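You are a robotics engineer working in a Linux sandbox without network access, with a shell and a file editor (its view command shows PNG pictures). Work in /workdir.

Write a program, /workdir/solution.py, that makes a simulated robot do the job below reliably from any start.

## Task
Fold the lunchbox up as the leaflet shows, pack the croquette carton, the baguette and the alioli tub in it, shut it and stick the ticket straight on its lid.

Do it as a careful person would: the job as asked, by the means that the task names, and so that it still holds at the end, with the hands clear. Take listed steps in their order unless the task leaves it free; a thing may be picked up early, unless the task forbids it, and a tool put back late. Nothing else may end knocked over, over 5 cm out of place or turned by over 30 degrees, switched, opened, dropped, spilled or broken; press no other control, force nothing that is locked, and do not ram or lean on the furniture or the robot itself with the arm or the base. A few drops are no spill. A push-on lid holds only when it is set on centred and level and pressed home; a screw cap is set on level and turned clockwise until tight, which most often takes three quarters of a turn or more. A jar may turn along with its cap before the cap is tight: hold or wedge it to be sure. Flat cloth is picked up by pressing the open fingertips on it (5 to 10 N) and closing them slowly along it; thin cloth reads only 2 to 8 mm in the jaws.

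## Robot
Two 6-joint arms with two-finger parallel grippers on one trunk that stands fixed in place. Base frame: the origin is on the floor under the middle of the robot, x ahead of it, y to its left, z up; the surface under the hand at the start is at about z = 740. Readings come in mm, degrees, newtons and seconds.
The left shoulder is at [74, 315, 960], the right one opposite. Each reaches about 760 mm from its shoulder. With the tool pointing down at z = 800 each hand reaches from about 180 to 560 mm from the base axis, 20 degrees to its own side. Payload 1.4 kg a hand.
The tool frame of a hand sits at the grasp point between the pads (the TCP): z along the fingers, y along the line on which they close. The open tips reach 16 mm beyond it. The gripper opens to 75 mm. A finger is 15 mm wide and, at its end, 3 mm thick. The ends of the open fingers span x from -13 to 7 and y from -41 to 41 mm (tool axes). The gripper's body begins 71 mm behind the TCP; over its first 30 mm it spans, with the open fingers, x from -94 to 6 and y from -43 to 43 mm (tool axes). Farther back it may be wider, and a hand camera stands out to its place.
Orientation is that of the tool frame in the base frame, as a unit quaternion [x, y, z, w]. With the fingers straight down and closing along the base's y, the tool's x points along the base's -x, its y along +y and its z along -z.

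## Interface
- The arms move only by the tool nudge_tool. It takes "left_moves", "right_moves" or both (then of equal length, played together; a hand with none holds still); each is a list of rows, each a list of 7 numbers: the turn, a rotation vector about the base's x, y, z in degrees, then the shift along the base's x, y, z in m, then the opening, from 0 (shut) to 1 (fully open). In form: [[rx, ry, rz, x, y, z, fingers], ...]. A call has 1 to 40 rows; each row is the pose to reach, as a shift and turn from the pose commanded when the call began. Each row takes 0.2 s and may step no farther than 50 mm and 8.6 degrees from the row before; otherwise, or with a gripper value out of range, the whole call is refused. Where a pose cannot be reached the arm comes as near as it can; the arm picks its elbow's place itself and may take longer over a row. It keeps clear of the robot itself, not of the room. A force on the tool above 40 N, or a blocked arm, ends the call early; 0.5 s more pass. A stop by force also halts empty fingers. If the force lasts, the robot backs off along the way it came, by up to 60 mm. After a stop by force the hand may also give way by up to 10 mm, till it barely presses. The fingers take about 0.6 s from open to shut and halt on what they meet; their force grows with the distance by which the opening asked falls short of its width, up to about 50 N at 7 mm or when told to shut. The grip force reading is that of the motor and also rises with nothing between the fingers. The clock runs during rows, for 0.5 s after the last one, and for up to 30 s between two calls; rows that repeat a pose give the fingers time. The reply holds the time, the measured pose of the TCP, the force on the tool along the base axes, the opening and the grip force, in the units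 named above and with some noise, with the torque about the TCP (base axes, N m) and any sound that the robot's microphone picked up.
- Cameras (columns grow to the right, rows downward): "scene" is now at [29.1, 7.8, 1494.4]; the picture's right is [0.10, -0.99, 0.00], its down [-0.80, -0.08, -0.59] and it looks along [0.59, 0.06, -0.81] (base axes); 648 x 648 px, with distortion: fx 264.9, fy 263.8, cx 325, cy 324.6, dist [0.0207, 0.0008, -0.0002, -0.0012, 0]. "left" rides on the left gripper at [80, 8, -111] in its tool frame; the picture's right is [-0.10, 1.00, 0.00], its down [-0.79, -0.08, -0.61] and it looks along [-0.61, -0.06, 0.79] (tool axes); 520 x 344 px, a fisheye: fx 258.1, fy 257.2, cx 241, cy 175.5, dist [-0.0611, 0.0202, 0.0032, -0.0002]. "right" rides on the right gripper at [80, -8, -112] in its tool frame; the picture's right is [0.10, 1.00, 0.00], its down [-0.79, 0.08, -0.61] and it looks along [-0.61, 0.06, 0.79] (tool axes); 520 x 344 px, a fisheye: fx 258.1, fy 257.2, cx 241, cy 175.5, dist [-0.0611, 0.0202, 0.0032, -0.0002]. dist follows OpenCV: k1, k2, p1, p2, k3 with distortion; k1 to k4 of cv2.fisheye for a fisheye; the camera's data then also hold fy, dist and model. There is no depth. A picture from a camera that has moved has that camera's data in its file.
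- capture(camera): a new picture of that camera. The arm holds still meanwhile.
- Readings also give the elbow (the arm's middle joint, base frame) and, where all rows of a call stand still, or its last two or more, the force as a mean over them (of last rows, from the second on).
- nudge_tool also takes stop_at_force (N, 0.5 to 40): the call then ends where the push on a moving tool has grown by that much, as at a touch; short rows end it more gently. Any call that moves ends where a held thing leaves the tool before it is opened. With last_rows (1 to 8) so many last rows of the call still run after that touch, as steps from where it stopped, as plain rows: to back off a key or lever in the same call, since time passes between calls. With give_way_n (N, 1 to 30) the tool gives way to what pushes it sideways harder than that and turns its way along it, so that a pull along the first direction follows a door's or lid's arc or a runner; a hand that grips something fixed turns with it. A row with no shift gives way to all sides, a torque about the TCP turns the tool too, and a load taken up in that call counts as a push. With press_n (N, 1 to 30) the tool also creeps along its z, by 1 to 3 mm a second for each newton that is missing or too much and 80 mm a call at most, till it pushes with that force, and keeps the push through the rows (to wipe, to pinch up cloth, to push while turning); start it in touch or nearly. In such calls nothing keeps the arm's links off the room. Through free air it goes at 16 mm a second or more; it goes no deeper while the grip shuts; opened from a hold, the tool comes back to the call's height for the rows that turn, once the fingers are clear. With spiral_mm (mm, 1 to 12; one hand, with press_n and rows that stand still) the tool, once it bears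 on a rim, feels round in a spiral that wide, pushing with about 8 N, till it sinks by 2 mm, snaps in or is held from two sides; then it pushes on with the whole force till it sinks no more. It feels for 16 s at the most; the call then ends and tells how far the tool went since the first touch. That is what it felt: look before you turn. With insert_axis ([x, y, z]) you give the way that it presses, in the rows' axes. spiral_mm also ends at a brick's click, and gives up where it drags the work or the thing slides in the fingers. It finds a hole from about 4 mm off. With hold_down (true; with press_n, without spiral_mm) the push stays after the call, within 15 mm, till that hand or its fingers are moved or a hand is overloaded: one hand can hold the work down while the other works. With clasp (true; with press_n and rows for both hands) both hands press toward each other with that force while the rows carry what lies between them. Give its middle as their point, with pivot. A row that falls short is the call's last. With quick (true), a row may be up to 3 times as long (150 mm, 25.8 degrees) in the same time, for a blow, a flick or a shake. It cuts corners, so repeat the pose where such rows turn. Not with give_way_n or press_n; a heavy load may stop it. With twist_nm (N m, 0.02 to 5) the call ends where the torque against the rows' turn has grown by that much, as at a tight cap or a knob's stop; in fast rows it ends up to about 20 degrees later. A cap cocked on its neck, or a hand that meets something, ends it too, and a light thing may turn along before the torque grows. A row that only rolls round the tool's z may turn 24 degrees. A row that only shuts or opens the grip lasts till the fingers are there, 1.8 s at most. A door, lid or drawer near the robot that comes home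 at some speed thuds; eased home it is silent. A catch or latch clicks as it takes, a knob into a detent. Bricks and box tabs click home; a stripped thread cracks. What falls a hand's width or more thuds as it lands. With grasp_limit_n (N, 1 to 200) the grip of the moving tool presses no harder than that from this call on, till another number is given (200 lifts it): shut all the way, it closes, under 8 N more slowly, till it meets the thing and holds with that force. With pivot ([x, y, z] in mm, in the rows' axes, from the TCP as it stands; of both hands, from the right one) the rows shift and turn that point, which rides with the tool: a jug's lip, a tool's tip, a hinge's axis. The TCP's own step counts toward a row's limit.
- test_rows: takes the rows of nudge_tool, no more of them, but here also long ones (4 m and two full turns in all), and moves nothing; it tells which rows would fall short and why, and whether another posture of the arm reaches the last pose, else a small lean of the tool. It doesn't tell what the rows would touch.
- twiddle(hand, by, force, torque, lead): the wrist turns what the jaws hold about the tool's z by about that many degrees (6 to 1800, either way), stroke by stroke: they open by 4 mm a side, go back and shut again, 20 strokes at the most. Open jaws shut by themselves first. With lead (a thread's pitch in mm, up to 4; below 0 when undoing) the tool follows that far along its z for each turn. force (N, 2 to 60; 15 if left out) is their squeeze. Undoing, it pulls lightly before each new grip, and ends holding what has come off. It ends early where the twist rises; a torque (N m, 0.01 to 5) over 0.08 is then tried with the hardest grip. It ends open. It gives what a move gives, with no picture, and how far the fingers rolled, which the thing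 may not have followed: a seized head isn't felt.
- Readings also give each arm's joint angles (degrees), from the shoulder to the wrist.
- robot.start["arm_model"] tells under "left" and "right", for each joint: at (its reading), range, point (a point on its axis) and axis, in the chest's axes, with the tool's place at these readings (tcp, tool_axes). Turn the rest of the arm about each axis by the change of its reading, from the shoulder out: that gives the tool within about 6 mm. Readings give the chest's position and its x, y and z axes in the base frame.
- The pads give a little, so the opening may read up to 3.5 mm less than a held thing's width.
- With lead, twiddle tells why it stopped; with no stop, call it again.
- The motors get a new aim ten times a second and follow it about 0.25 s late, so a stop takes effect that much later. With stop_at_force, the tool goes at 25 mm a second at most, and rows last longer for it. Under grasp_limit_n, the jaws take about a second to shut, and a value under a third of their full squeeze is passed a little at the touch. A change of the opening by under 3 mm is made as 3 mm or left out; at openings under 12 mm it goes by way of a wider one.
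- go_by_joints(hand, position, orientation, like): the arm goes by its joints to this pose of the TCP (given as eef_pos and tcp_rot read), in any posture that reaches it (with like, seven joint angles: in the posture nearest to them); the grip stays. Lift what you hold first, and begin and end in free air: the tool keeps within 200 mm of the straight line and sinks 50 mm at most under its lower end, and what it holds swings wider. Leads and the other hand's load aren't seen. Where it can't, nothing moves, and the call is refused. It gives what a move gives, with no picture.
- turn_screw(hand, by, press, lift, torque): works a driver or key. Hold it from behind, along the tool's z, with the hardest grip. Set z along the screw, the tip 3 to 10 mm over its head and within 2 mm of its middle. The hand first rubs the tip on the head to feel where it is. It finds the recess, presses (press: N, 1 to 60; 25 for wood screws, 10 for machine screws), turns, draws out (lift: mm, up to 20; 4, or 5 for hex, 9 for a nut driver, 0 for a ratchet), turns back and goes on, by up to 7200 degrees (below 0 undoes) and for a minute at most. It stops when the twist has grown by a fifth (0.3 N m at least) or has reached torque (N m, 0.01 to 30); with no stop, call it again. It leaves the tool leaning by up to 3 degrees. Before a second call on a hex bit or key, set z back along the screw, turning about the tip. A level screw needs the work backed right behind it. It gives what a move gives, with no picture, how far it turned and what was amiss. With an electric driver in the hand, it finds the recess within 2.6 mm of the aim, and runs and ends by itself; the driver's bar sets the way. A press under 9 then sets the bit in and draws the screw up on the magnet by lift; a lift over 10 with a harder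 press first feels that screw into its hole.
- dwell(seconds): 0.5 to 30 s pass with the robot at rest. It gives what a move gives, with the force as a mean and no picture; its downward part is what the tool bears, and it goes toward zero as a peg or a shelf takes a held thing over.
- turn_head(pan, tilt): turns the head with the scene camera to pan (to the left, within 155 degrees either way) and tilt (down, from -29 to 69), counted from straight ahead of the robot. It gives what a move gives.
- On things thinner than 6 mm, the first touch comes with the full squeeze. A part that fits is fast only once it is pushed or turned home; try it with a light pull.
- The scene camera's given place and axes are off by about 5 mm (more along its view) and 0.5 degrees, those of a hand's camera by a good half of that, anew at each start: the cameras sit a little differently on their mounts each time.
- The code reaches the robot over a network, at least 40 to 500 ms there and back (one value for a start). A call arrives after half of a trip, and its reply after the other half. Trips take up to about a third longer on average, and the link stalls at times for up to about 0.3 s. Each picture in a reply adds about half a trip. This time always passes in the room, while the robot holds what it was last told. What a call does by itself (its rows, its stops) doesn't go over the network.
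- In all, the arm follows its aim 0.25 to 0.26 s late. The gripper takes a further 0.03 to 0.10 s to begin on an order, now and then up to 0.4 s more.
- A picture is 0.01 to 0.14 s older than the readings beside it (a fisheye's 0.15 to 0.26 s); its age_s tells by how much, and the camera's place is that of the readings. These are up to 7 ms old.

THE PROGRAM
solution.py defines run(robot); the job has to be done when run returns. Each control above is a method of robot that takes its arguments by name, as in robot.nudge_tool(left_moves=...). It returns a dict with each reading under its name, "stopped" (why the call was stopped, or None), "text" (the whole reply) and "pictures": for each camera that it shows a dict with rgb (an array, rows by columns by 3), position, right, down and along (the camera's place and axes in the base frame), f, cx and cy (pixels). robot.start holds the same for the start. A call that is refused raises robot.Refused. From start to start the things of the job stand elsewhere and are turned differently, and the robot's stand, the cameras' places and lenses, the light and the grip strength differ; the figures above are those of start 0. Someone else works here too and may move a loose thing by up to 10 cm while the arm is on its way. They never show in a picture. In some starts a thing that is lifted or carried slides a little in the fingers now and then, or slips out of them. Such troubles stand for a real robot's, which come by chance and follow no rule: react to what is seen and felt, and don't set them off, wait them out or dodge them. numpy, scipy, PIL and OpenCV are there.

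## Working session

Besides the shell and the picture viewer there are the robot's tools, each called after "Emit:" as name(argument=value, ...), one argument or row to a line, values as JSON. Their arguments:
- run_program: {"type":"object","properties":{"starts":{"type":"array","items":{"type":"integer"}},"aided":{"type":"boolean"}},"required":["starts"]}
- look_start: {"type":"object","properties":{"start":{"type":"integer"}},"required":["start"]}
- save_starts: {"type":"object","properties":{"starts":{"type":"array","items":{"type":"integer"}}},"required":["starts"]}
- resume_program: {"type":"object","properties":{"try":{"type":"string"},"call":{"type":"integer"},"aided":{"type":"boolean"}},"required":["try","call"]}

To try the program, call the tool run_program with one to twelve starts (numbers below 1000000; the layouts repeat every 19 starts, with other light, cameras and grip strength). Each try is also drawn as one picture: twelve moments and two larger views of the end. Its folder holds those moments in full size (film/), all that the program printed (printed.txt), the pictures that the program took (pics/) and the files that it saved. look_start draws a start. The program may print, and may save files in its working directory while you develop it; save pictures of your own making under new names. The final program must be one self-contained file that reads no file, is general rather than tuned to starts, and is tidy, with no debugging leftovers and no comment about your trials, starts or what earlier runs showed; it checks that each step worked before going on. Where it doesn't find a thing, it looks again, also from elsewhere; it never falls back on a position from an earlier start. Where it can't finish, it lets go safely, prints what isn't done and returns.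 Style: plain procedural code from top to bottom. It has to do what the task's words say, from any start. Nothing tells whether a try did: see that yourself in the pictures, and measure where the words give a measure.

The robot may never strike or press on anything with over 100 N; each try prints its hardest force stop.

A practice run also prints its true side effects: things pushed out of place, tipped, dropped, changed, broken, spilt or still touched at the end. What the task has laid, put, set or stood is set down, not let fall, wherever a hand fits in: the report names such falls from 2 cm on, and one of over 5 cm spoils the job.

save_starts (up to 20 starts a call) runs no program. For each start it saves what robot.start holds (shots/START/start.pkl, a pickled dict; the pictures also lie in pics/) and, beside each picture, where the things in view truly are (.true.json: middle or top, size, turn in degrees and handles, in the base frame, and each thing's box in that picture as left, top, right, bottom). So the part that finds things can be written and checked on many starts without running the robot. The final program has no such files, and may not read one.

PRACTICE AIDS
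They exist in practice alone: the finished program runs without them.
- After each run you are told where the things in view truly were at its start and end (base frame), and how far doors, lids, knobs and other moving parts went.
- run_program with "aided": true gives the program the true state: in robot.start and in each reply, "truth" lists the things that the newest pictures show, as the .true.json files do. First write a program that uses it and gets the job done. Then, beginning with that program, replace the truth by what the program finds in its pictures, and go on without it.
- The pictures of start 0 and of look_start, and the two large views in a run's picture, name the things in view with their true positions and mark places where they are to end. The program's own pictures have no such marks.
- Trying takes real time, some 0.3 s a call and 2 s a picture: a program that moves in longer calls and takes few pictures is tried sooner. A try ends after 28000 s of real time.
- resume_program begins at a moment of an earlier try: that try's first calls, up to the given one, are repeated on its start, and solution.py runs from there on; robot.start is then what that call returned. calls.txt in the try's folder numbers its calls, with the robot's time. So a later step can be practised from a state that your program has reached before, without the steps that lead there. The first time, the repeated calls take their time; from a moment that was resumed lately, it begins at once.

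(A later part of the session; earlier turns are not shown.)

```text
truly, parts that move: lunchbox left back ear turns from 90 (shut) to 0 (open) degrees: 0 at the start, 0 to 172 on the way, 89.6 at the end; lunchbox left inner wall turns from 90 (shut) to 0 (open) degrees: 0 at the start, 0 to 106.4 on the way, 88.4 at the end; lunchbox left lid wing turns from 90 (shut) to 0 (open) degrees: 0 at the start, -1 to 154.1 on the way, 89 at the end; lunchbox left wall top turns from 90 (shut) to 0 (open) degrees: 0 at the start, 0 to 99.6 on the way, 91 at the end; lunchbox left outer wall turns from 90 (shut) to 0 (open) degrees: 0 at the start, 0 to 90.4 on the way, 89.6 at the end; lunchbox right outer wall turns from 90 (shut) to 0 (open) degrees: 0 at the start, 0 to 90.4 on the way, 89.6 at the end; lunchbox front wall turns from 90 (shut) to 0 (open) degrees: 0 at the start, 0 to 124 on the way, 89.3 at the end; lunchbox right front ear turns from 90 (shut) to 0 (open) degrees: -0 at the start, -7.6 to 172 on the way, 89.5 at the end

start 150: the program ran to its end; ended at 1418 s after 1013 calls; force stops 0; side effects: none; picture: runs/108_start150/film.png
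truly, at the start (base frame, mm): lunchbox middle [341.0, 74.0, 741.0], turned -118.0 degrees; croquette carton middle [577.0, 290.0, 756.0], turned 157.0 degrees; lunchbox inside top [344.0, 72.0, 743.0], turned -118.0 degrees; baguette middle [318.0, 436.0, 755.0], turned 63.0 degrees; alioli tub middle [279.0, 295.0, 762.0], turned 89.0 degrees; ticket middle [442.0, -407.0, 815.0], turned -53.0 degrees; lunchbox right outer wall middle [277.0, -45.0, 741.0], turned to 0.0 degrees (shut 90.0, open 0.0); lunchbox right wall top middle [260.0, -75.0, 741.0], turned to 0.0 degrees (shut 90.0, open 0.0); lunchbox right inner wall middle [244.0, -106.0, 741.0], turned to 0.0 degrees (shut 90.0, open 0.0); lunchbox right front ear middle [200.0, 5.0, 741.0], turned to -0.0 degrees (shut 90.0, open 0.0); lunchbox right back ear middle [361.0, -81.0, 741.0], turned to 0.0 degrees (shut 90.0, open 0.0); lunchbox left front ear middle [320.0, 230.0, 741.0], turned to -0.0 degrees (shut 90.0, open 0.0); lunchbox left inner wall middle [437.0, 254.0, 741.0], turned to 0.0 degrees (shut 90.0, open 0.0); lunchbox left wall top middle [421.0, 224.0, 741.0], turned to 0.0 degrees (shut 90.0, open 0.0); lunchbox front wall middle [259.0, 118.0, 741.0], turned to 0.0 degrees (shut 90.0, open 0.0); lunchbox back wall middle [423.0, 30.0, 741.0], turned to -0.0 degrees (shut 90.0, open 0.0)
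truly, at the end (base frame, mm): ticket middle [401.0, -25.0, 805.0], turned -87.0 degrees; label feeder middle [477.0, -381.0, 777.0], turned -53.0 degrees; lunchbox left wall top middle [393.0, 99.0, 805.0], turned to 90.4 degrees (shut 90.0, open 0.0); lunchbox right wall top middle [400.0, -101.0, 804.0], turned to 90.5 degrees (shut 90.0, open 0.0); lunchbox left outer wall middle [393.0, 103.0, 773.0], turned to 89.6 degrees (shut 90.0, open 0.0); lunchbox right outer wall middle [400.0, -104.0, 773.0], turned to 89.6 degrees (shut 90.0, open 0.0); lunchbox left inner wall middle [393.0, 96.0, 773.0], turned to 89.0 degrees (shut 90.0, open 0.0); lunchbox left lid wing middle [393.0, 92.0, 779.0], turned to 89.0 degrees (shut 90.0, open 0.0); lunchbox right inner wall middle [399.0, -97.0, 773.0], turned to 88.9 degrees (shut 90.0, open 0.0); lunchbox right lid wing middle [400.0, -93.0, 779.0], turned to 89.0 degrees (shut 90.0, open 0.0)
truly, parts that move: lunchbox right outer wall turns from 90 (shut) to 0 (open) degrees: 0 at the start, 0 to 90.4 on the way, 89.6 at the end; lunchbox right wall top turns from 90 (shut) to 0 (open) degrees: 0 at the start, 0 to 99.6 on the way, 90.5 at the end; lunchbox right inner wall turns from 90 (shut) to 0 (open) degrees: 0 at the start, 0 to 109.3 on the way, 88.9 at the end; lunchbox right front ear turns from 90 (shut) to 0 (open) degrees: -0 at the start, -7.4 to 167.1 on the way, 89.5 at the end; lunchbox right back ear turns from 90 (shut) to 0 (open) degrees: 0 at the start, 0 to 172 on the way, 89.8 at the end; lunchbox left front ear turns from 90 (shut) to 0 (open) degrees: -0 at the start, -0 to 172 on the way, 89.5 at the end; lunchbox left inner wall turns from 90 (shut) to 0 (open) degrees: 0 at the start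, 0 to 109.7 on the way, 89 at the end; lunchbox left wall top turns from 90 (shut) to 0 (open) degrees: 0 at the start, 0 to 99.3 on the way, 90.4 at the end
#348 crease the front wall: it did not take
#930 shut the lid: it did not take

start 151: the program ran to its end; ended at 1472 s after 969 calls; force stops 0; side effects: none; picture: runs/108_start151/film.png
truly, at the start (base frame, mm): lunchbox middle [356.0, -50.0, 741.0], turned -95.0 degrees; croquette carton middle [543.0, 220.0, 756.0], turned -140.0 degrees; lunchbox inside top [360.0, -51.0, 743.0], turned -95.0 degrees; baguette middle [365.0, 292.0, 755.0], turned 95.0 degrees; alioli tub middle [737.0, 324.0, 762.0], turned 120.0 degrees; ticket middle [438.0, -430.0, 815.0], turned -116.0 degrees; lunchbox front wall middle [264.0, -43.0, 741.0], turned to 0.0 degrees (shut 90.0, open 0.0); lunchbox right outer wall middle [345.0, -185.0, 741.0], turned to 0.0 degrees (shut 90.0, open 0.0); lunchbox right front ear middle [254.0, -170.0, 741.0], turned to -0.0 degrees (shut 90.0, open 0.0); lunchbox right wall top middle [342.0, -220.0, 741.0], turned to 0.0 degrees (shut 90.0, open 0.0); lunchbox back wall middle [449.0, -58.0, 741.0], turned to -0.0 degrees (shut 90.0, open 0.0); lunchbox right back ear middle [437.0, -185.0, 741.0], turned to 0.0 degrees (shut 90.0, open 0.0); lunchbox right inner wall middle [339.0, -254.0, 741.0], turned to 0.0 degrees (shut 90.0, open 0.0); lunchbox left front ear middle [276.0, 84.0, 741.0], turned to -0.0 degrees (shut 90.0, open 0.0); lunchbox left outer wall middle [368.0, 84.0, 741.0], turned to 0.0 degrees (shut 90.0, open 0.0); lunchbox left back ear middle [459.0, 69.0, 741.0], turned to 0.0 degrees (shut 90.0, open 0.0)
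truly, at the end (base frame, mm): ticket middle [393.0, -29.0, 805.0], turned -89.0 degrees; label feeder middle [477.0, -448.0, 777.0], turned -116.0 degrees; lunchbox right wall top middle [393.0, -105.0, 805.0], turned to 89.3 degrees (shut 90.0, open 0.0); lunchbox left wall top middle [387.0, 95.0, 805.0], turned to 89.9 degrees (shut 90.0, open 0.0); lunchbox right outer wall middle [393.0, -108.0, 773.0], turned to 89.6 degrees (shut 90.0, open 0.0); lunchbox left outer wall middle [387.0, 99.0, 773.0], turned to 89.6 degrees (shut 90.0, open 0.0); lunchbox right inner wall middle [393.0, -101.0, 774.0], turned to 90.0 degrees (shut 90.0, open 0.0); lunchbox left inner wall middle [387.0, 92.0, 774.0], turned to 89.4 degrees (shut 90.0, open 0.0); lunchbox right lid wing middle [393.0, -97.0, 779.0], turned to 89.1 degrees (shut 90.0, open 0.0); lunchbox left lid wing middle [388.0, 88.0, 779.0], turned to 89.1 degrees (shut 90.0, open 0.0)
truly, parts that move: lunchbox front wall turns from 90 (shut) to 0 (open) degrees: 0 at the start, 0 to 126.9 on the way, 89.4 at the end; lunchbox right outer wall turns from 90 (shut) to 0 (open) degrees: 0 at the start, 0 to 90.4 on the way, 89.6 at the end; lunchbox right front ear turns from 90 (shut) to 0 (open) degrees: -0 at the start, -0 to 172 on the way, 89.5 at the end; lunchbox right wall top turns from 90 (shut) to 0 (open) degrees: 0 at the start, 0 to 98.7 on the way, 89.3 at the end; lunchbox back wall turns from 90 (shut) to 0 (open) degrees: -0 at the start, -0 to 91.2 on the way, 91 at the end; lunchbox right back ear turns from 90 (shut) to 0 (open) degrees: 0 at the start, 0 to 172 on the way, 89.5 at the end; lunchbox right inner wall turns from 90 (shut) to 0 (open) degrees: 0 at the start, 0 to 109.7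 on the way, 90 at the end; lunchbox left front ear turns from 90 (shut) to 0 (open) degrees: -0 at the start, -0 to 172 on the way, 89.5 at the end
#630 pack the alioli tub: the alioli tub has moved
#884 shut the lid: it did not take

start 152: the program ran to its end; ended at 1468 s after 1098 calls; force stops 2, the hardest at 40 N; side effects: none; picture: runs/108_start152/film.png
truly, at the start (base frame, mm): lunchbox middle [313.0, 19.0, 741.0], turned -72.0 degrees; croquette carton middle [469.0, 294.0, 756.0], turned 56.0 degrees; lunchbox inside top [317.0, 20.0, 743.0], turned -72.0 degrees; baguette middle [677.0, 387.0, 755.0], turned -51.0 degrees; alioli tub middle [497.0, 415.0, 762.0], turned 90.0 degrees; ticket middle [498.0, -266.0, 815.0], turned -70.0 degrees; lunchbox right front ear middle [266.0, -131.0, 741.0], turned to -0.0 degrees (shut 90.0, open 0.0); lunchbox front wall middle [225.0, -10.0, 741.0], turned to 0.0 degrees (shut 90.0, open 0.0); lunchbox right outer wall middle [356.0, -109.0, 741.0], turned to 0.0 degrees (shut 90.0, open 0.0); lunchbox right wall top middle [367.0, -142.0, 741.0], turned to 0.0 degrees (shut 90.0, open 0.0); lunchbox right inner wall middle [378.0, -175.0, 741.0], turned to 0.0 degrees (shut 90.0, open 0.0); lunchbox right back ear middle [440.0, -73.0, 741.0], turned to 0.0 degrees (shut 90.0, open 0.0); lunchbox back wall middle [401.0, 48.0, 741.0], turned to -0.0 degrees (shut 90.0, open 0.0); lunchbox left front ear middle [186.0, 111.0, 741.0], turned to -0.0 degrees (shut 90.0, open 0.0); lunchbox left outer wall middle [270.0, 147.0, 741.0], turned to 0.0 degrees (shut 90.0, open 0.0); lunchbox right lid wing middle [525.0, -32.0, 741.0], turned to 0.0 degrees (shut 90.0, open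 0.0)
truly, at the end (base frame, mm): ticket middle [396.0, -19.0, 804.0], turned -89.0 degrees; lunchbox left wall top middle [393.0, 102.0, 805.0], turned to 90.3 degrees (shut 90.0, open 0.0); label feeder middle [539.0, -251.0, 777.0], turned -70.0 degrees; lunchbox right wall top middle [396.0, -98.0, 805.0], turned to 79.4 degrees (shut 90.0, open 0.0); lunchbox left outer wall middle [393.0, 105.0, 773.0], turned to 89.6 degrees (shut 90.0, open 0.0); lunchbox left inner wall middle [393.0, 98.0, 773.0], turned to 89.0 degrees (shut 90.0, open 0.0); lunchbox left lid wing middle [393.0, 94.0, 779.0], turned to 89.1 degrees (shut 90.0, open 0.0); lunchbox right outer wall middle [396.0, -102.0, 773.0], turned to 89.7 degrees (shut 90.0, open 0.0); lunchbox right inner wall middle [396.0, -95.0, 775.0], turned to 99.9 degrees (shut 90.0, open 0.0); lunchbox right lid wing middle [396.0, -91.0, 779.0], turned to 89.1 degrees (shut 90.0, open 0.0)
truly, parts that move: lunchbox right front ear turns from 90 (shut) to 0 (open) degrees: -0 at the start, -0 to 172 on the way, 89.6 at the end; lunchbox front wall turns from 90 (shut) to 0 (open) degrees: 0 at the start, 0 to 126.2 on the way, 89.3 at the end; lunchbox right outer wall turns from 90 (shut) to 0 (open) degrees: 0 at the start, 0 to 90.5 on the way, 89.7 at the end; lunchbox right wall top turns from 90 (shut) to 0 (open) degrees: 0 at the start, 0 to 81.8 on the way, 79.4 at the end; lunchbox right inner wall turns from 90 (shut) to 0 (open) degrees: 0 at the start, 0 to 136.4 on the way, 99.9 at the end; lunchbox right back ear turns from 90 (shut) to 0 (open) degrees: 0 at the start, 0 to 172 on the way, 89.5 at the end; lunchbox back wall turns from 90 (shut) to 0 (open) degrees: -0 at the start, -0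 to 91.2 on the way, 91.1 at the end; lunchbox left front ear turns from 90 (shut) to 0 (open) degrees: -0 at the start, -0 to 172 on the way, 89.5 at the end
#72 make room: the croquette carton has moved
#385 crease the right side: it did not take
#420 crease the right side: it did not take
#718 pack the baguette: something slipped out of the fingers

start 154: the program ran to its end; ended at 845 s after 565 calls; force stops 0; side effects: none; picture: runs/108_start154/film.png
truly, at the start (base frame, mm): lunchbox middle [408.0, 12.0, 741.0], turned -111.0 degrees; croquette carton middle [725.0, 191.0, 756.0], turned 180.0 degrees; lunchbox inside top [412.0, 11.0, 743.0], turned -111.0 degrees; baguette middle [525.0, 315.0, 755.0], turned -71.0 degrees; alioli tub middle [739.0, 339.0, 762.0], turned -168.0 degrees; ticket middle [731.0, -395.0, 815.0], turned -125.0 degrees; lunchbox right front ear middle [277.0, -74.0, 741.0], turned to -0.0 degrees (shut 90.0, open 0.0); lunchbox right outer wall middle [360.0, -114.0, 741.0], turned to 0.0 degrees (shut 90.0, open 0.0); lunchbox right wall top middle [348.0, -147.0, 741.0], turned to 0.0 degrees (shut 90.0, open 0.0); lunchbox right inner wall middle [336.0, -179.0, 741.0], turned to 0.0 degrees (shut 90.0, open 0.0); lunchbox front wall middle [322.0, 45.0, 741.0], turned to 0.0 degrees (shut 90.0, open 0.0); lunchbox right back ear middle [449.0, -140.0, 741.0], turned to 0.0 degrees (shut 90.0, open 0.0); lunchbox back wall middle [495.0, -21.0, 741.0], turned to -0.0 degrees (shut 90.0, open 0.0); lunchbox right lid wing middle [540.0, -162.0, 741.0], turned to 0.0 degrees (shut 90.0, open 0.0); lunchbox left front ear middle [368.0, 164.0, 741.0], turned to -0.0 degrees (shut 90.0, open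 0.0); lunchbox lid middle [581.0, -53.0, 741.0], turned to -0.0 degrees (shut 90.0, open 0.0)
truly, at the end (base frame, mm): lunchbox middle [362.0, 12.0, 742.0], turned -95.0 degrees; croquette carton middle [725.0, 191.0, 756.0], turned 180.0 degrees; lunchbox inside top [366.0, 11.0, 743.0], turned -95.0 degrees; baguette middle [440.0, 463.0, 755.0], turned 1.0 degrees; alioli tub middle [739.0, 339.0, 762.0], turned -168.0 degrees; ticket middle [731.0, -395.0, 815.0], turned -125.0 degrees; lunchbox left inner wall middle [381.0, 215.0, 742.0], turned to -0.0 degrees (shut 90.0, open 0.0); lunchbox right inner wall middle [344.0, -192.0, 742.0], turned to 0.3 degrees (shut 90.0, open 0.0); lunchbox left front ear middle [302.0, 145.0, 770.0], turned to 1.0 degrees (shut 90.0, open 0.0); lunchbox left wall top middle [378.0, 181.0, 742.0], turned to 0.1 degrees (shut 90.0, open 0.0); lunchbox right wall top middle [347.0, -158.0, 742.0], turned to 0.4 degrees (shut 90.0, open 0.0); lunchbox left outer wall middle [375.0, 146.0, 742.0], turned to 0.1 degrees (shut 90.0, open 0.0); lunchbox right front ear middle [303.0, -95.0, 779.0], turned to 64.7 degrees (shut 90.0, open 0.0); lunchbox right outer wall middle [350.0, -123.0, 742.0], turned to 0.0 degrees (shut 90.0, open 0.0); lunchbox left back ear middle [446.0, 113.0, 779.0], turned to 71.8 degrees (shut 90.0, open 0.0); lunchbox right back ear middle [427.0, -94.0, 781.0], turned to 90.7 degrees (shut 90.0, open 0.0)
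truly, parts that move: lunchbox right front ear turns from 90 (shut) to 0 (open) degrees: -0 at the start, -8.7 to 120.6 on the way, 64.7 at the end; lunchbox right outer wall turns from 90 (shut) to 0 (open) degrees: 0 at the start, 0 to 0.8 on the way, 0 at the end; lunchbox right wall top turns from 90 (shut) to 0 (open) degrees: 0 at the start, 0 to 0.6 on the way, 0.4 at the end; lunchbox right inner wall turns from 90 (shut) to 0 (open) degrees: 0 at the start, 0 to 0.4 on the way, 0.3 at the end; lunchbox front wall turns from 90 (shut) to 0 (open) degrees: 0 at the start, 0 to 122.7 on the way, 69 at the end; lunchbox right back ear turns from 90 (shut) to 0 (open) degrees: 0 at the start, 0 to 172 on the way, 90.7 at the end; lunchbox back wall turns from 90 (shut) to 0 (open) degrees: -0 at the start, -0 to 90.1 on the way, 30.4 at the end; lunchbox right lid wing turns from 90 (shut) to 0 (open) degrees: 0 at the start, 0 to 0 on the way, 0 at the end
#320 fold the right front ear: it did not take
#350 fold the right front ear: it did not take
#380 fold the right front ear: it did not take
#410 fold the right front ear: it did not take
#440 fold the right front ear: it did not take
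#484 fold the right front ear: it did not take
#514 fold the right front ear: it did not take
#558 fold the right front ear: it did not take
#558 Not done: fold the right front ear, fold the left front ear, crease the left side, crease the right side, close the right side, close the left side, pack the baguette, pack the croquette carton, pack the alioli tub, fold the lid's flaps, crease the lid, shut the lid, stick the ticket on, press the lid home

start 158: the program ran to its end; ended at 1485 s after 996 calls; force stops 1, the hardest at 40 N; side effects: none; picture: runs/108_start158/film.png
truly, at the start (base frame, mm): lunchbox middle [313.0, -139.0, 741.0], turned -78.0 degrees; croquette carton middle [693.0, 183.0, 756.0], turned -104.0 degrees; lunchbox inside top [317.0, -138.0, 743.0], turned -78.0 degrees; baguette middle [461.0, 197.0, 755.0], turned -85.0 degrees; alioli tub middle [425.0, 331.0, 762.0], turned 35.0 degrees; ticket middle [395.0, -450.0, 815.0], turned -113.0 degrees; lunchbox left inner wall middle [272.0, 61.0, 741.0], turned to 0.0 degrees (shut 90.0, open 0.0); lunchbox left wall top middle [279.0, 27.0, 741.0], turned to 0.0 degrees (shut 90.0, open 0.0); lunchbox front wall middle [222.0, -158.0, 741.0], turned to 0.0 degrees (shut 90.0, open 0.0); lunchbox left back ear middle [377.0, 4.0, 741.0], turned to 0.0 degrees (shut 90.0, open 0.0); lunchbox left outer wall middle [286.0, -7.0, 741.0], turned to 0.0 degrees (shut 90.0, open 0.0); lunchbox right outer wall middle [341.0, -271.0, 741.0], turned to 0.0 degrees (shut 90.0, open 0.0); lunchbox left lid wing middle [471.0, 11.0, 741.0], turned to 0.0 degrees (shut 90.0, open 0.0); lunchbox right front ear middle [249.0, -282.0, 741.0], turned to -0.0 degrees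 (shut 90.0, open 0.0); lunchbox back wall middle [404.0, -120.0, 741.0], turned to -0.0 degrees (shut 90.0, open 0.0); lunchbox right wall top middle [348.0, -305.0, 741.0], turned to 0.0 degrees (shut 90.0, open 0.0)
truly, at the end (base frame, mm): ticket middle [396.0, -24.0, 804.0], turned -89.0 degrees; label feeder middle [435.0, -467.0, 777.0], turned -113.0 degrees; lunchbox right wall top middle [400.0, -102.0, 805.0], turned to 89.4 degrees (shut 90.0, open 0.0); lunchbox left wall top middle [395.0, 98.0, 805.0], turned to 89.9 degrees (shut 90.0, open 0.0); lunchbox right outer wall middle [400.0, -105.0, 773.0], turned to 89.6 degrees (shut 90.0, open 0.0); lunchbox right inner wall middle [400.0, -98.0, 774.0], turned to 89.9 degrees (shut 90.0, open 0.0); lunchbox left outer wall middle [395.0, 102.0, 773.0], turned to 89.6 degrees (shut 90.0, open 0.0); lunchbox left inner wall middle [395.0, 94.0, 774.0], turned to 89.4 degrees (shut 90.0, open 0.0); lunchbox left lid wing middle [395.0, 90.0, 779.0], turned to 89.1 degrees (shut 90.0, open 0.0)
truly, parts that move: lunchbox left inner wall turns from 90 (shut) to 0 (open) degrees: 0 at the start, 0 to 107 on the way, 89.4 at the end; lunchbox left wall top turns from 90 (shut) to 0 (open) degrees: 0 at the start, 0 to 99.1 on the way, 89.9 at the end; lunchbox front wall turns from 90 (shut) to 0 (open) degrees: 0 at the start, 0 to 123.6 on the way, 89.3 at the end; lunchbox left back ear turns from 90 (shut) to 0 (open) degrees: 0 at the start, 0 to 172 on the way, 89.6 at the end; lunchbox left outer wall turns from 90 (shut) to 0 (open) degrees: 0 at the start, 0 to 90.4 on the way, 89.6 at the end; lunchbox right outer wall turns from 90 (shut) to 0 (open) degrees: 0 at the start, 0 to 90.4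 on the way, 89.6 at the end; lunchbox left lid wing turns from 90 (shut) to 0 (open) degrees: 0 at the start, -1.5 to 153.7 on the way, 89.1 at the end; lunchbox right front ear turns from 90 (shut) to 0 (open) degrees: -0 at the start, -0 to 172 on the way, 89.5 at the end
#92 make room: something slipped out of the fingers
#921 shut the lid: it did not take
```

```bash
cd /workdir && python3 tmp/lg.py '108_start154' 8 40 | cut -c1-220; python3 tmp/lg.py '108_start14[3-6]' 8 12 'swept|clamped|anchored' | cut -c1-220
```

```text
## 108_start154
===== 8 fold the right front ear #286
look e21 #295 [396,-4,-1] moved [-2,-2,0] q0.93 | ERR [0,0,0] back34 front71
slid #299 l [13,135,3]e[4,0,0] r1F[4,0,9] g 0.0 r [11,-136,3]e[3,0,0] r1F[5,-2,11] g 0.0 | [10,0,0]
look e22 #304 [375,0,0] moved [8,0,0] q0.94 | ERR [0,0,0]
look e23 #309 [374,0,0] q0.95 | ERR [-1,-1,0]
anchored #310 l [20,61,2]e[0,3,-2] r1F[2,0,16] g 9.7 | [1,1,0] back26 front68 LBE81
swept #315 r [-59,-108,53]e[-2,-31,8] r6F[-1,-11,7] g 44.4 | [-3,3,-2] front82 RFE78
clamped #316 r [-66,-105,54]e[-6,-33,9] r7F[2,-5,5] g 5.5 | [-2,3,-2] front92
look e24 #320 [374,2,-2] moved [-1,2,-1] q0.91 | ERR [0,-1,0] left back ear+12 front70 RFE44 LBE.
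!! fold the right front ear: it did not take
guess #333 0.09713285 0.9641975308641976 | LBE77 RFE41 back. front.
survey e25 #333 [374,6,-2] moved [1,4,0] q0.96 | ERR [0,0,0] back27 front70
look e26 #338 [374,6,-2] q0.96 | ERR [0,-1,0]
anchored #339 l [17,60,2]e[-3,2,-2] r1F[2,0,19] g 9.4 | [0,1,0] RFE.
swept #345 r [-65,-109,51]e[-8,-32,6] r6F[-1,-10,7] g 43.7 | [-2,2,-2] front75 RFE86
clamped #346 r [-69,-105,54]e[-9,-33,9] r7F[2,-5,6] g 3.0 | [-2,2,-2] front90
look e27 #350 [373,9,-4] moved [-1,3,-1] q0.93 | ERR [0,0,0] front70 RFE46
!! fold the right front ear: it did not take
guess #363 0.09997971 0.9521410579345088 | back. front.
survey e28 #363 [373,11,-4] moved [0,2,0] q0.95 | ERR [0,0,0] back28 front70
look e29 #368 [373,11,-4] q0.95 | ERR [0,-1,0]
anchored #369 l [16,61,3]e[-4,3,-2] r1F[2,0,18] g 9.7 | [0,1,0] RFE.
swept #375 r [-63,-111,52]e[-6,-34,7] r7F[-1,-10,7] g 44.2 | [-1,2,-1] front74 RFE83
clamped #376 r [-72,-107,54]e[-12,-35,9] r8F[1,-4,7] g 0.9 | [-2,2,-1] front82 RFE86
look e30 #380 [371,13,-5] moved [-2,2,-1] q0.92 | ERR [0,-1,0] front70 RFE58
!! fold the right front ear: it did not take
guess #393 0.099026 0.94875 | LBE74 back. front.
survey e31 #393 [371,16,-5] moved [0,4,0] q0.95 | ERR [0,0,0] back28 front70
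look e32 #398 [371,16,-5] q0.94 | ERR [0,-1,0]
anchored #399 l [16,59,3]e[-4,2,-2] r1F[1,-1,15] g 9.7 | [0,1,0] RFE.
swept #405 r [-74,-110,46]e[-17,-34,2] r8F[-2,-9,7] g 43.9 | [-1,2,-1] front63 RFE95
clamped #406 r [-86,-107,52]e[-26,-35,6] r9F[-1,-2,6] g 0.0 | [-1,2,-2] front71
look e33 #410 [370,18,-6] moved [-1,2,-1] q0.90 | ERR [0,0,0] RFE58
!! fold the right front ear: it did not take
guess #423 0.09740581 0.9144254278728606 | [1,0,0] back. front.
survey e34 #423 [369,21,-7] moved [0,3,0] q0.91 | ERR [-1,0,0] back28 front71
look e35 #428 [370,21,-7] q0.91 | ERR [0,0,0]
anchored #429 l [17,60,3]e[-3,2,-2] r1F[1,1,18] g 9.7 | RFE.
swept #435 r [-71,-110,48]e[-15,-34,2] r7F[-2,-9,6] g 43.9 | [-1,2,-1] front66 RFE93
clamped #436 r [-84,-107,51]e[-24,-35,6] r9F[-1,-2,6] g 0.0 | [-2,2,-1] front71
## 108_start143
anchored #251 l [20,60,3]e[0,2,-1] r1F[1,0,16] g 9.7 | [1,0,0] back25 front71 LBE82
swept #257 r [-62,-76,44]e[-5,0,-1] r1F[-2,-3,1] g 44.1 | [1,0,0] RFE131
clamped #258 r [-61,-73,46]e[-1,0,1] r1F[0,0,0] g 8.0 | [0,0,-1] front90 RFE172
## 108_start144
anchored #360 l [20,62,3]e[0,4,-1] r1F[2,0,14] g 9.8 | [1,0,0] back25 front71 LBE80
swept #366 r [-63,-77,46]e[-6,-1,1] r1F[-2,-4,1] g 44.5 | [1,0,0] front74 RFE130
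clamped #367 r [-61,-73,47]e[-2,-1,2] r1F[2,0,-1] g 7.8 | [0,1,-1] front90 RFE172
## 108_start145
anchored #453 l [19,63,2]e[-1,5,-3] r1F[1,0,16] g 9.6 | [2,0,0] back22 front66 LBE82
swept #459 r [-64,-78,43]e[-7,-2,-2] r1F[-3,-3,1] g 43.8 | [2,0,0] front70 RFE129
clamped #460 r [-62,-74,47]e[-2,-2,2] r1F[2,0,2] g 7.7 | [1,1,-1] front90 RFE172
## 108_start146
anchored #341 l [20,59,3]e[0,1,-1] r1F[0,1,16] g 9.6 | [2,1,0] back25 front69 LBE85
swept #347 r [-64,-77,44]e[-7,0,-1] r1F[-2,-4,0] g 43.5 | [2,1,0] RFE131
clamped #348 r [-63,-75,47]e[-3,-3,2] r1F[2,0,0] g 9.6 | [2,1,0] front86 RFE172
```

```bash
cd /workdir && python3 tmp/lg.py '108_start152' 11,12 90 | cut -c1-200
```

```text
## 108_start152
===== 11 crease the right side #360
look e27 #368 [389,39,0] moved [0,-1,0] q0.88 | ERR [-1,-1,0] left inner+7 left top-9 back26 front71 LBE85 LI10 LO37 LT12
anchored #369 l [16,60,2]e[-4,2,-2] r1F[2,-1,14] g 9.6 | LBE82 LI3 LT21
edge #377 r [4,-181,15]e[8,14,11] r4F[-4,-5,8] g 74.8 | [0,1,0] LI.
lifted #378 r [0,-127,80]e[4,30,4] r7F[-1,-1,-1] g 74.6 | RBE79
up #380 r [1,-86,110]e[5,17,4] r4F[-3,-2,-1] g 74.6 | LI3
up #381 r [-4,-46,114]e[0,14,4] r3F[-4,-3,0] g 74.6 |
look e28 #385 [388,39,0] moved [0,1,0] q0.83 | ERR [0,0,0] left top-8 left inner+7 right back ear+9 LBE85 LI10 LT12 RI9 RBE.
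!! crease the right side: it did not take
guess #398 0.087467104 0.8913043478260869 | base17 LBE76 LI3 LT21 RBE79 back. front. RI.
survey e29 #398 [390,43,-1] moved [1,4,0] q0.89 | ERR [0,0,0] left inner+10 left top-6 left front ear+3 back27 front68 LI13 LT14 RT2
look e30 #403 [390,42,-1] q0.92 | ERR [0,0,0] left front ear+3 left inner+9 left top-7 RT.
anchored #404 l [17,61,2]e[-3,3,-2] r1F[1,0,15] g 10.0 | [-1,0,0] LI3 LT21 base. RBE.
edge #412 r [6,-174,15]e[10,21,11] r5F[-4,-3,5] g 74.8 | RBE79 LI. front.
lifted #413 r [2,-121,83]e[6,36,8] r9F[-2,-2,-1] g 74.6 | front69
up #415 r [-1,-88,110]e[3,16,4] r4F[-4,-3,-1] g 74.6 | LI3
up #416 r [-3,-46,115]e[1,15,4] r3F[-4,-4,0] g 74.6 |
look e31 #420 [389,43,-1] moved [-1,1,0] q0.87 | ERR [0,1,0] left front ear+3 left top-7 left inner+9 LI12 LT14 RI9 RT-3
!! crease the right side: it did not take
guess #433 0.093461536 0.8970013037809648 | [1,-1,0] LI3 LT21 back. front. RI. RT.
survey e32 #433 [388,46,-1] moved [0,3,0] q0.90 | ERR [-1,1,0] left inner+7 left top-8 right front ear-3 left front ear+3 back27 front71 LI10 LT12 RFE86
look e33 #438 [388,45,-1] q0.90 | ERR [-1,0,0] left inner+7 left front ear+4 left top-8 right front ear-3 RO2 RT-2
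anchored #439 l [17,61,2]e[-3,3,-2] r1F[1,0,16] g 10.0 | [1,0,0] LI3 LT21 RBE. RFE. RO. RT.
edge #445 r [-3,-192,5]e[1,3,1] r1F[-2,-7,1] g 75.0 | [1,0,0] LI.
lifted #446 r [3,-116,86]e[7,41,11] r10F[-4,-2,1] g 74.6 | [1,0,0] RBE79 RT4
up #448 r [-1,-92,108]e[3,11,2] r3F[-4,-3,0] g 74.8 | [1,0,0] RI37 RO54 RT14 RBE.
up #449 r [-2,-51,115]e[2,10,4] r2F[-4,-4,0] g 74.8 | [1,0,0] RO76
look e34 #453 [388,46,-1] q0.88 | ERR [-1,0,0] left front ear+4 left top-8 right inner-11 left inner+7 right top+8 right front ear-3 LI11 LT12 RBE79 RFE86 RI11 RO36
===== 12 close the right side #453
look e35 #460 [388,46,0] q0.85 | ERR [-1,0,0] right inner-10 left inner+7 right top+9 right front ear-3 left front ear+4 left top-8 base19
gripped #467 r [87,-99,37]e[-1,0,0] r0F[2,1,0] g 2.0 | [1,-1,0] LI3 LT20 RI22 RT7 LBE. LO. front. RBE. RFE.
raised #468 r [54,-103,44]e[-7,-4,-2] r2F[1,1,2] g 2.0 | [-5,-5,0] back46 base.
look e36 #474 [387,46,0] moved [-1,0,0] q0.87 | ERR [-2,2,0] left inner+7 right inner-11 left top-8 right top+8 right front ear-3 left front ear+4 right back ear-9 back37 front71 LBE78 LI10 LO36 LT12 
gripped #481 r [69,-100,46]e[-1,-1,1] r0F[0,1,0] g 2.0 | [2,-1,0] LI3 LT20 RI22 RT7 front. LBE. LO. RBE. RFE.
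raised #482 r [26,-101,30]e[-6,-2,-5] r2F[-1,0,7] g 2.0 | [2,-2,-1] back87 front69 LT.
look e37 #486 [388,44,-1] moved [1,-2,-1] q0.73 | ERR [-2,1,0] right back ear-8 left front ear+4 right top+8 right front ear-3 right inner-11 left top-8 left inner+7 LBE79 LI10 LO35 LT12 RBE81 RFE86 R
tight #496 l [29,100,14]e[3,0,2] r0F[0,0,7] g 2.0 | [2,-1,0] LI3 LO31 LT20 RI22 RT7 back. front. LBE. RBE. RFE.
carried #497 l [28,105,14]e[2,5,2] r1F[0,2,8] g 2.0 r [28,-96,33]e[-4,3,-2] r1F[1,4,0] g 2.0 | [0,6,0]
look e38 #501 [407,6,0] moved [0,6,0] q0.88 | ERR [0,0,0] left back ear-12 left outer+3 left top-8 left inner+7 right inner-9 back88 front90 LBE79 LI10 LO35 LT12 RBE81 RFE86 RI13 RT16
roll 20 #513 r [20,-146,87]e[0,0,-1] r1F[1,-1,-2] g 0.0 | LI3 LO31 LT20 RI28 RO53 RT10 back. front. LBE. RBE. RFE.
roll 28 #516 r [22,-118,102]e[2,1,4] r1F[-1,-3,0] g 0.0 | RO70
roll 40 #519 r [20,-95,95]e[0,0,0] r1F[-2,-2,0] g 19.8 | RI32 RO89 LI.
roll 65 #521 r [20,-97,84]e[0,-4,0] r1F[-1,-4,3] g 44.8 | RI47 RT20
roll 90 #523 r [19,-96,68]e[-1,-2,-2] r1F[0,-1,4] g 59.8 | LFE92 RI75 RT24
roll 115 #525 r [14,-90,53]e[-6,2,-2] r2F[0,2,4] g 54.0 | RI101 RO79
roll 140 #527 r [18,-93,37]e[-2,-1,-4] r1F[1,1,3] g 38.0 | LI3 RI124 RO88 RT20 LFE.
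roll 150 #529 r [22,-90,33]e[2,2,4] r1F[-1,-1,1] g 35.2 | LFE92 RI128
roll 158 #531 r [22,-90,18]e[2,1,0] r1F[-1,1,5] g 32.4 | RI136
>> #532 stopped in row 4 (right hand): the held thing left the tool; the commanded pose is now the measured one
squeezed #535 r [25,-99,21]e[5,1,4] r1F[1,0,2] g 8.4 | RI122 RT57
pressed #536 r [22,-97,16]e[2,2,4] r0F[0,0,18] g 8.8 | RT60
eased #537 r [21,-97,14]e[1,3,2] r0F[-1,0,18] g 13.0 | RI106 RT70
pressed #538 r [21,-98,14]e[1,2,1] r0F[-1,-1,17] g 8.8 | RI101 RT79
>> #539 heard: click, click
eased #539 r [18,-98,11]e[-2,2,-1] r0F[-2,1,23] g 12.6 |
pressed #540 r [19,-99,12]e[-1,1,-1] r0F[-3,-1,22] g 8.8 | RT82
look e39 #545 [407,5,0] q0.83 | ERR [0,0,0] left back ear-12 left outer+3 right top+9 left top-8 right inner-8 right back ear-7 back88 front90 LBE79 LI10 LO35 LT12 RBE82 RFE87 RI90 RT90 LFE.
```

```bash
cd /workdir && ls runs/108_start154/film runs/108_start154 | head -40; cat tmp/sh.py; cat dev.py
```

```text
runs/108_start154:
calls.txt
ckpt_0.pkl
ckpt_1.pkl
ckpt_2.pkl
ckpt_3.pkl
ckpt_4.pkl
ckpt_5.pkl
ckpt_6.pkl
ckpt_7.pkl
ckpt_8.pkl
data.pkl
film
film.png
log.txt
pics
printed.txt
solution.py

runs/108_start154/film:
00_0s.png
01_99s.png
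02_174s.png
03_319s.png
04_444s.png
05_533s.png
06_608s.png
07_675s.png
08_720s.png
09_766s.png
10_792s.png
11_845s.png
# sh.py RUN:call,call,... ... : rows of (scene crop, left, right) for looks that begin at these calls
import sys,cv2,numpy as np,json,os
rows=[]
for a in sys.argv[1:]:
    r,cs=a.split(':'); d='runs/%s/pics/'%r.replace('_','_start')
    for c in map(int,cs.split(',')):
        row=[]
        for k,n in enumerate(('scene','left','right')):
            f=d+'%03d_%s.png'%(c+k,n)
            if not os.path.exists(f): row.append(np.zeros((264,400,3),np.uint8)); continue
            im=cv2.imread(f)
            if n=='scene':
                j=json.load(open(f[:-3]+'json')); p=np.array([420,0,800])-j['position']; z=p@j['along']; x=j['cx']+j['f']*(p@j['right'])/z; y=j['cy']+j['f']*(p@j['down'])/z
                im=cv2.resize(cv2.getRectSubPix(im,(160,106),(x,y)),(400,264),interpolation=cv2.INTER_CUBIC)
            else: im=cv2.resize(im,(400,264),interpolation=cv2.INTER_AREA)
            cv2.putText(im,'%s %d'%(r,c+k),(4,14),0,.45,(0,255,255),1); row.append(im)
        rows.append(np.hstack(row))
cv2.imwrite('tmp/a.png',np.vstack(rows))


# ================================================================ DEV
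import pickle, base64, time, traceback, copy
np.set_printoptions(precision=1, suppress=True, linewidth=220)
A=np.array
SHORT={'right front ear':'right front ear','left front ear':'left front ear','right back ear':'right back ear','left back ear':'left back ear','front wall':'front','back wall':'back','right outer wall':'right outer','left outer wall':'left outer','right wall top':'right top','left wall top':'left top','right inner wall':'right inner','left inner wall':'left inner','lid':'lid','tuck flap':'tuck','right lid wing':'right wing','left lid wing':'left wing'}
PIV={'lunchbox front wall':(-61.5,0),'lunchbox back wall':(61.5,0),'lunchbox left outer wall':(0,103.2),'lunchbox right outer wall':(0,-103.2)}
D=dict(views=[],events=[]); LOG=[]
def log(*a):
    LOG.append(' '.join(map(str,a)))
def brief(a): return ' '.join(f"{''.join(w[0] for w in k.split()).upper() if ' ' in k else k}={v:.0f}" for k,v in sorted(a.items()) if abs(v)>1.5 and not (abs(v-90)<2.5 and ('ear' in k or S['folds'].get('left inner',0)>80 and k not in('lid','tuck') and 'wing' not in k)))
def true_box(T):
    if 'lunchbox' not in T: return None
    b=T['lunchbox']; yaw=wrapped(b['yaw']+90,180)
    k=cos(b['tilt']); P=A([(0,0)]+[PIV[n] for n in PIV if n in T],float); P[:,0]=61.5+(P[:,0]-61.5)*k
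    Q=A([b['centre'][:2]]+[T[n]['pivot'][:2] for n in PIV if n in T],float)
    p,q=P-P.mean(0),Q-Q.mean(0); z=((p[:,0]-1j*p[:,1])*(q[:,0]+1j*q[:,1])).sum()+3000*np.exp(1j*np.radians(yaw))
    yaw=np.degrees(np.angle(z)); return np.r_[Q.mean(0)-turned(yaw)[:2,:2]@P.mean(0),yaw]
def gauged(x):
    a,b=S.get('gauge',(np.zeros(3),np.zeros(3)))
    return np.r_[b[:2]+turned(b[2]-a[2])[:2,:2]@(x[:2]-a[:2]),x[2]+b[2]-a[2]]
def true_state(T):
    f={SHORT[t['name'][9:]]:t['now'] for t in T.values() if 'now' in t}; x=true_box(T); things={}; more={}
    if x is not None: f['base']=float(T['lunchbox']['tilt']); x=gauged(x)
    for n in SIZES:
        if n in T: things[n]=gauged(vec(*T[n]['centre'][:2],T[n]['yaw']+90*(n=='ticket'))); more[n]=(T[n]['centre'][2]-740,T[n]['tilt'])
    return dict(box=x,folds=f,things=things,more=more)
def probe(tag,*args):
    out=['  %-9s #%d t%.0f'%(tag,S['calls'],S['last']['time'])]
    for h in args:
        if isinstance(h,str) and h in HANDS:
            p,R=tip_pose(h); g,Rg=goal_pose(h); B=turned(S['box'][2])
            out+=[h[0],in_box(p).round().astype(int),'e',(p-g)@B,'r%.0f'%norm(rotvec(R@Rg.T)),'F',(A(S['last'][h+'_contact_force'])@B).round().astype(int),'g',gap_of(h)]
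        else: out.append(h)
    if tag=='share': S['share']=args[0]; return
    if tag=='match' and S.get('inside'): S.setdefault('scores',[]).append(args[0]+args[2]); return
    if S['last'].get('truth') and 'gauge' in S and tag!='match':
        if tag.endswith('!'):
            e=dict(kind='probe',args=(tag,),before=state(),first=len(D['views']),step=S.get('step')); [snap(c) for c in ('scene',)+HANDS]; e.update(last=len(D['views']),truth=true_state(S['T']),after=e['before']); D['events'].append(e)
        t=true_state({**{t['name']:t for t in S['last']['truth']},**S['T']}); out+=['|','' if t['box'] is None else t['box']-S['box'],brief(t['folds'])]
    log(*out)
class Counting:
    def __init__(s,r): s.r=r; s.start=r.start; s.Refused=r.Refused
    def __getattr__(s,n):
        f=getattr(s.r,n)
        def g(**k):
            S['calls']+=1; r=f(**k)
            if n=='capture': S['T'].update({t['name']:t for t in r.get('truth') or []})
            else:
                S['T']={}
                for l in r['text'].split('\n'):
                    if l.startswith(('heard','stopped')) or 'out of reach' in l: log('    >> #%d'%S['calls'],l.replace(', approached as far as the arm can','')[:110],*([r[h+'_contact_force'] for h in HANDS] if 'limit' in l else []))
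            return r
        return g
_snap=snap
def snap(camera):
    v=_snap(camera)
    pic={k:v[k] for k in ('position','right','down','along','f','fy','cx','cy','dist','model')}; pic['rgb']=cv2.imencode('.png',v['rgb'],[cv2.IMWRITE_PNG_COMPRESSION,1])[1]
    D['views'].append(dict(camera=camera,pic=pic,q={h:S[h]['q'] for h in HANDS},gaps={h:gap_of(h) for h in HANDS},call=S['calls']))
    return v
def state(): return copy.deepcopy({k:v for k,v in S.items() if k not in('robot','last','T','table')})
def recorded(kind,real,cheat):
    def f(*args,**kw):
        if S.get('inside'): return real(*args,**kw)
        e=dict(kind=kind,args=args,before=state(),first=len(D['views']),step=S.get('step')); D['events'].append(e); S['inside']=1; t0=time.process_time(); r=None
        try:
            if kind in CHEAT or real is None:
                take(S['robot'].dwell(seconds=0.5))
                for c in ('scene',)+HANDS: snap(c)
                return cheat(true_state(S['T']),*args)
            r=real(*args,**kw); return r
        finally:
            S['inside']=0; t=true_state(S['T']); e.update(last=len(D['views']),truth=t,after=state())
            if kind in('look','survey'):
                log(' ',kind,'e%d #%d'%(len(D['events'])-1,S['calls']),S['box'],'moved',S['box']-e['before']['box'],'q%.2f'%S.get('share',0),brief(S['folds']),*(['| ERR',S['box']-t['box'],' '.join('%s%+.0f'%(k,fold(k)-v) for k,v in t['folds'].items() if abs(fold(k)-v)>3)] if kind not in CHEAT and t['box'] is not None else []),'%.1fs'%(time.process_time()-t0))
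            else:
                log(' ',kind,'e%d #%d'%(len(D['events'])-1,S['calls']),*S.pop('scores',[]),'' if r is None else A(r),*['%s%s'%(n[:3],p.round().astype(int))+('' if n not in t['things'] else ' err%s z%.0f t%.0f'%(np.r_[(p-t['things'][n])[:2],wrapped(p[2]-t['things'][n][2],180)*(n!='alioli tub')],*t['more'][n])) for n,p in S['things'].items() if n in args])
            if kind=='look' and S['packed']: log('     in box',*['%s%s y%.0f z%.0f t%.0f'%(n[:3],in_box(above(p,0))[:2].round(),wrapped(p[2]-S['box'][2]-90*(n!='ticket'),180),*t['more'][n]) for n,p in t['things'].items() if norm(in_box(above(p,0)))<130])
    return f
def cheat_look(t,*a):
    if t['box'] is not None: S['box']=t['box']
    S['folds'].update(t['folds'])
def cheat_things(t,*a):
    S['things'].update(t['things']); p=S['things']['ticket']; S['things']['feeder']=p+43*vec(cos(p[2]),sin(p[2]),0)
look=recorded('look',globals().get('look'),cheat_look); survey=recorded('survey',globals().get('survey'),cheat_look)
find_things=recorded('things',find_things,cheat_things); spot=recorded('spot',spot,cheat_things)
ticket_in_hand=recorded('inhand',ticket_in_hand,None)
_scene=calibrate_scene
def calibrate_scene():
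    _scene(); t=true_box(S['T'])
    if t is not None: S['gauge']=(t,S['box'])
    log('  scene',S['box'],t,S['scene']['calibration'])
STEPS[0]=(STEPS[0][0],calibrate_scene,*STEPS[0][2:])
_setup=setup
def setup(robot):
    if STATE: S.update(pickle.loads(base64.b64decode(STATE))); S.update(robot=Counting(robot),last=robot.start,T={}); [S[h].setdefault('load',None) for h in HANDS]; S.setdefault('doubted',np.zeros(3)); S.setdefault('fallen',None); S.setdefault('toppled',False); S.setdefault('seen',(S['box'],dict(S['folds'])))
    else:
        _setup(Counting(robot)); S.update(calls=0,T={},key=str(A(S['left']['at']).round(1).tolist())+str(round(robot.start['pictures']['left']['f'],1)))
        for h,c in zip(HANDS,CALS.get(S['key'],())): S[h].update(calibration=A(c),calibrated=True)
_perform=perform; _print=print
def print(*a):
    log('!!',*a); _print('#%d'%S['calls'],*a); S['troubles']=S.get('troubles',0)+1
    if S['troubles']>MAXTROUBLE: raise SystemError('enough')
def perform(*step):
    i=[s[0] for s in STEPS].index(step[0])
    if i<FIRST: return True
    S['step']=i; S['troubles']=0; pickle.dump(state(),open('ckpt_%d.pkl'%i,'wb'))
    if i>LAST: raise SystemError('last step')
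    log('=====',i,step[0],'#%d'%S['calls'],'t%.0f'%S['last']['time']); return _perform(*step)
_run=run
def run(robot):
    try: _run(robot)
    except SystemError as e: _print('END',e,S['step'])
    except Exception: log(traceback.format_exc()); _print(traceback.format_exc()[-400:])
    finally:
        open('log.txt','w').write('\n'.join(LOG)+'\n'); pickle.dump(D,open('data.pkl','wb'))
```

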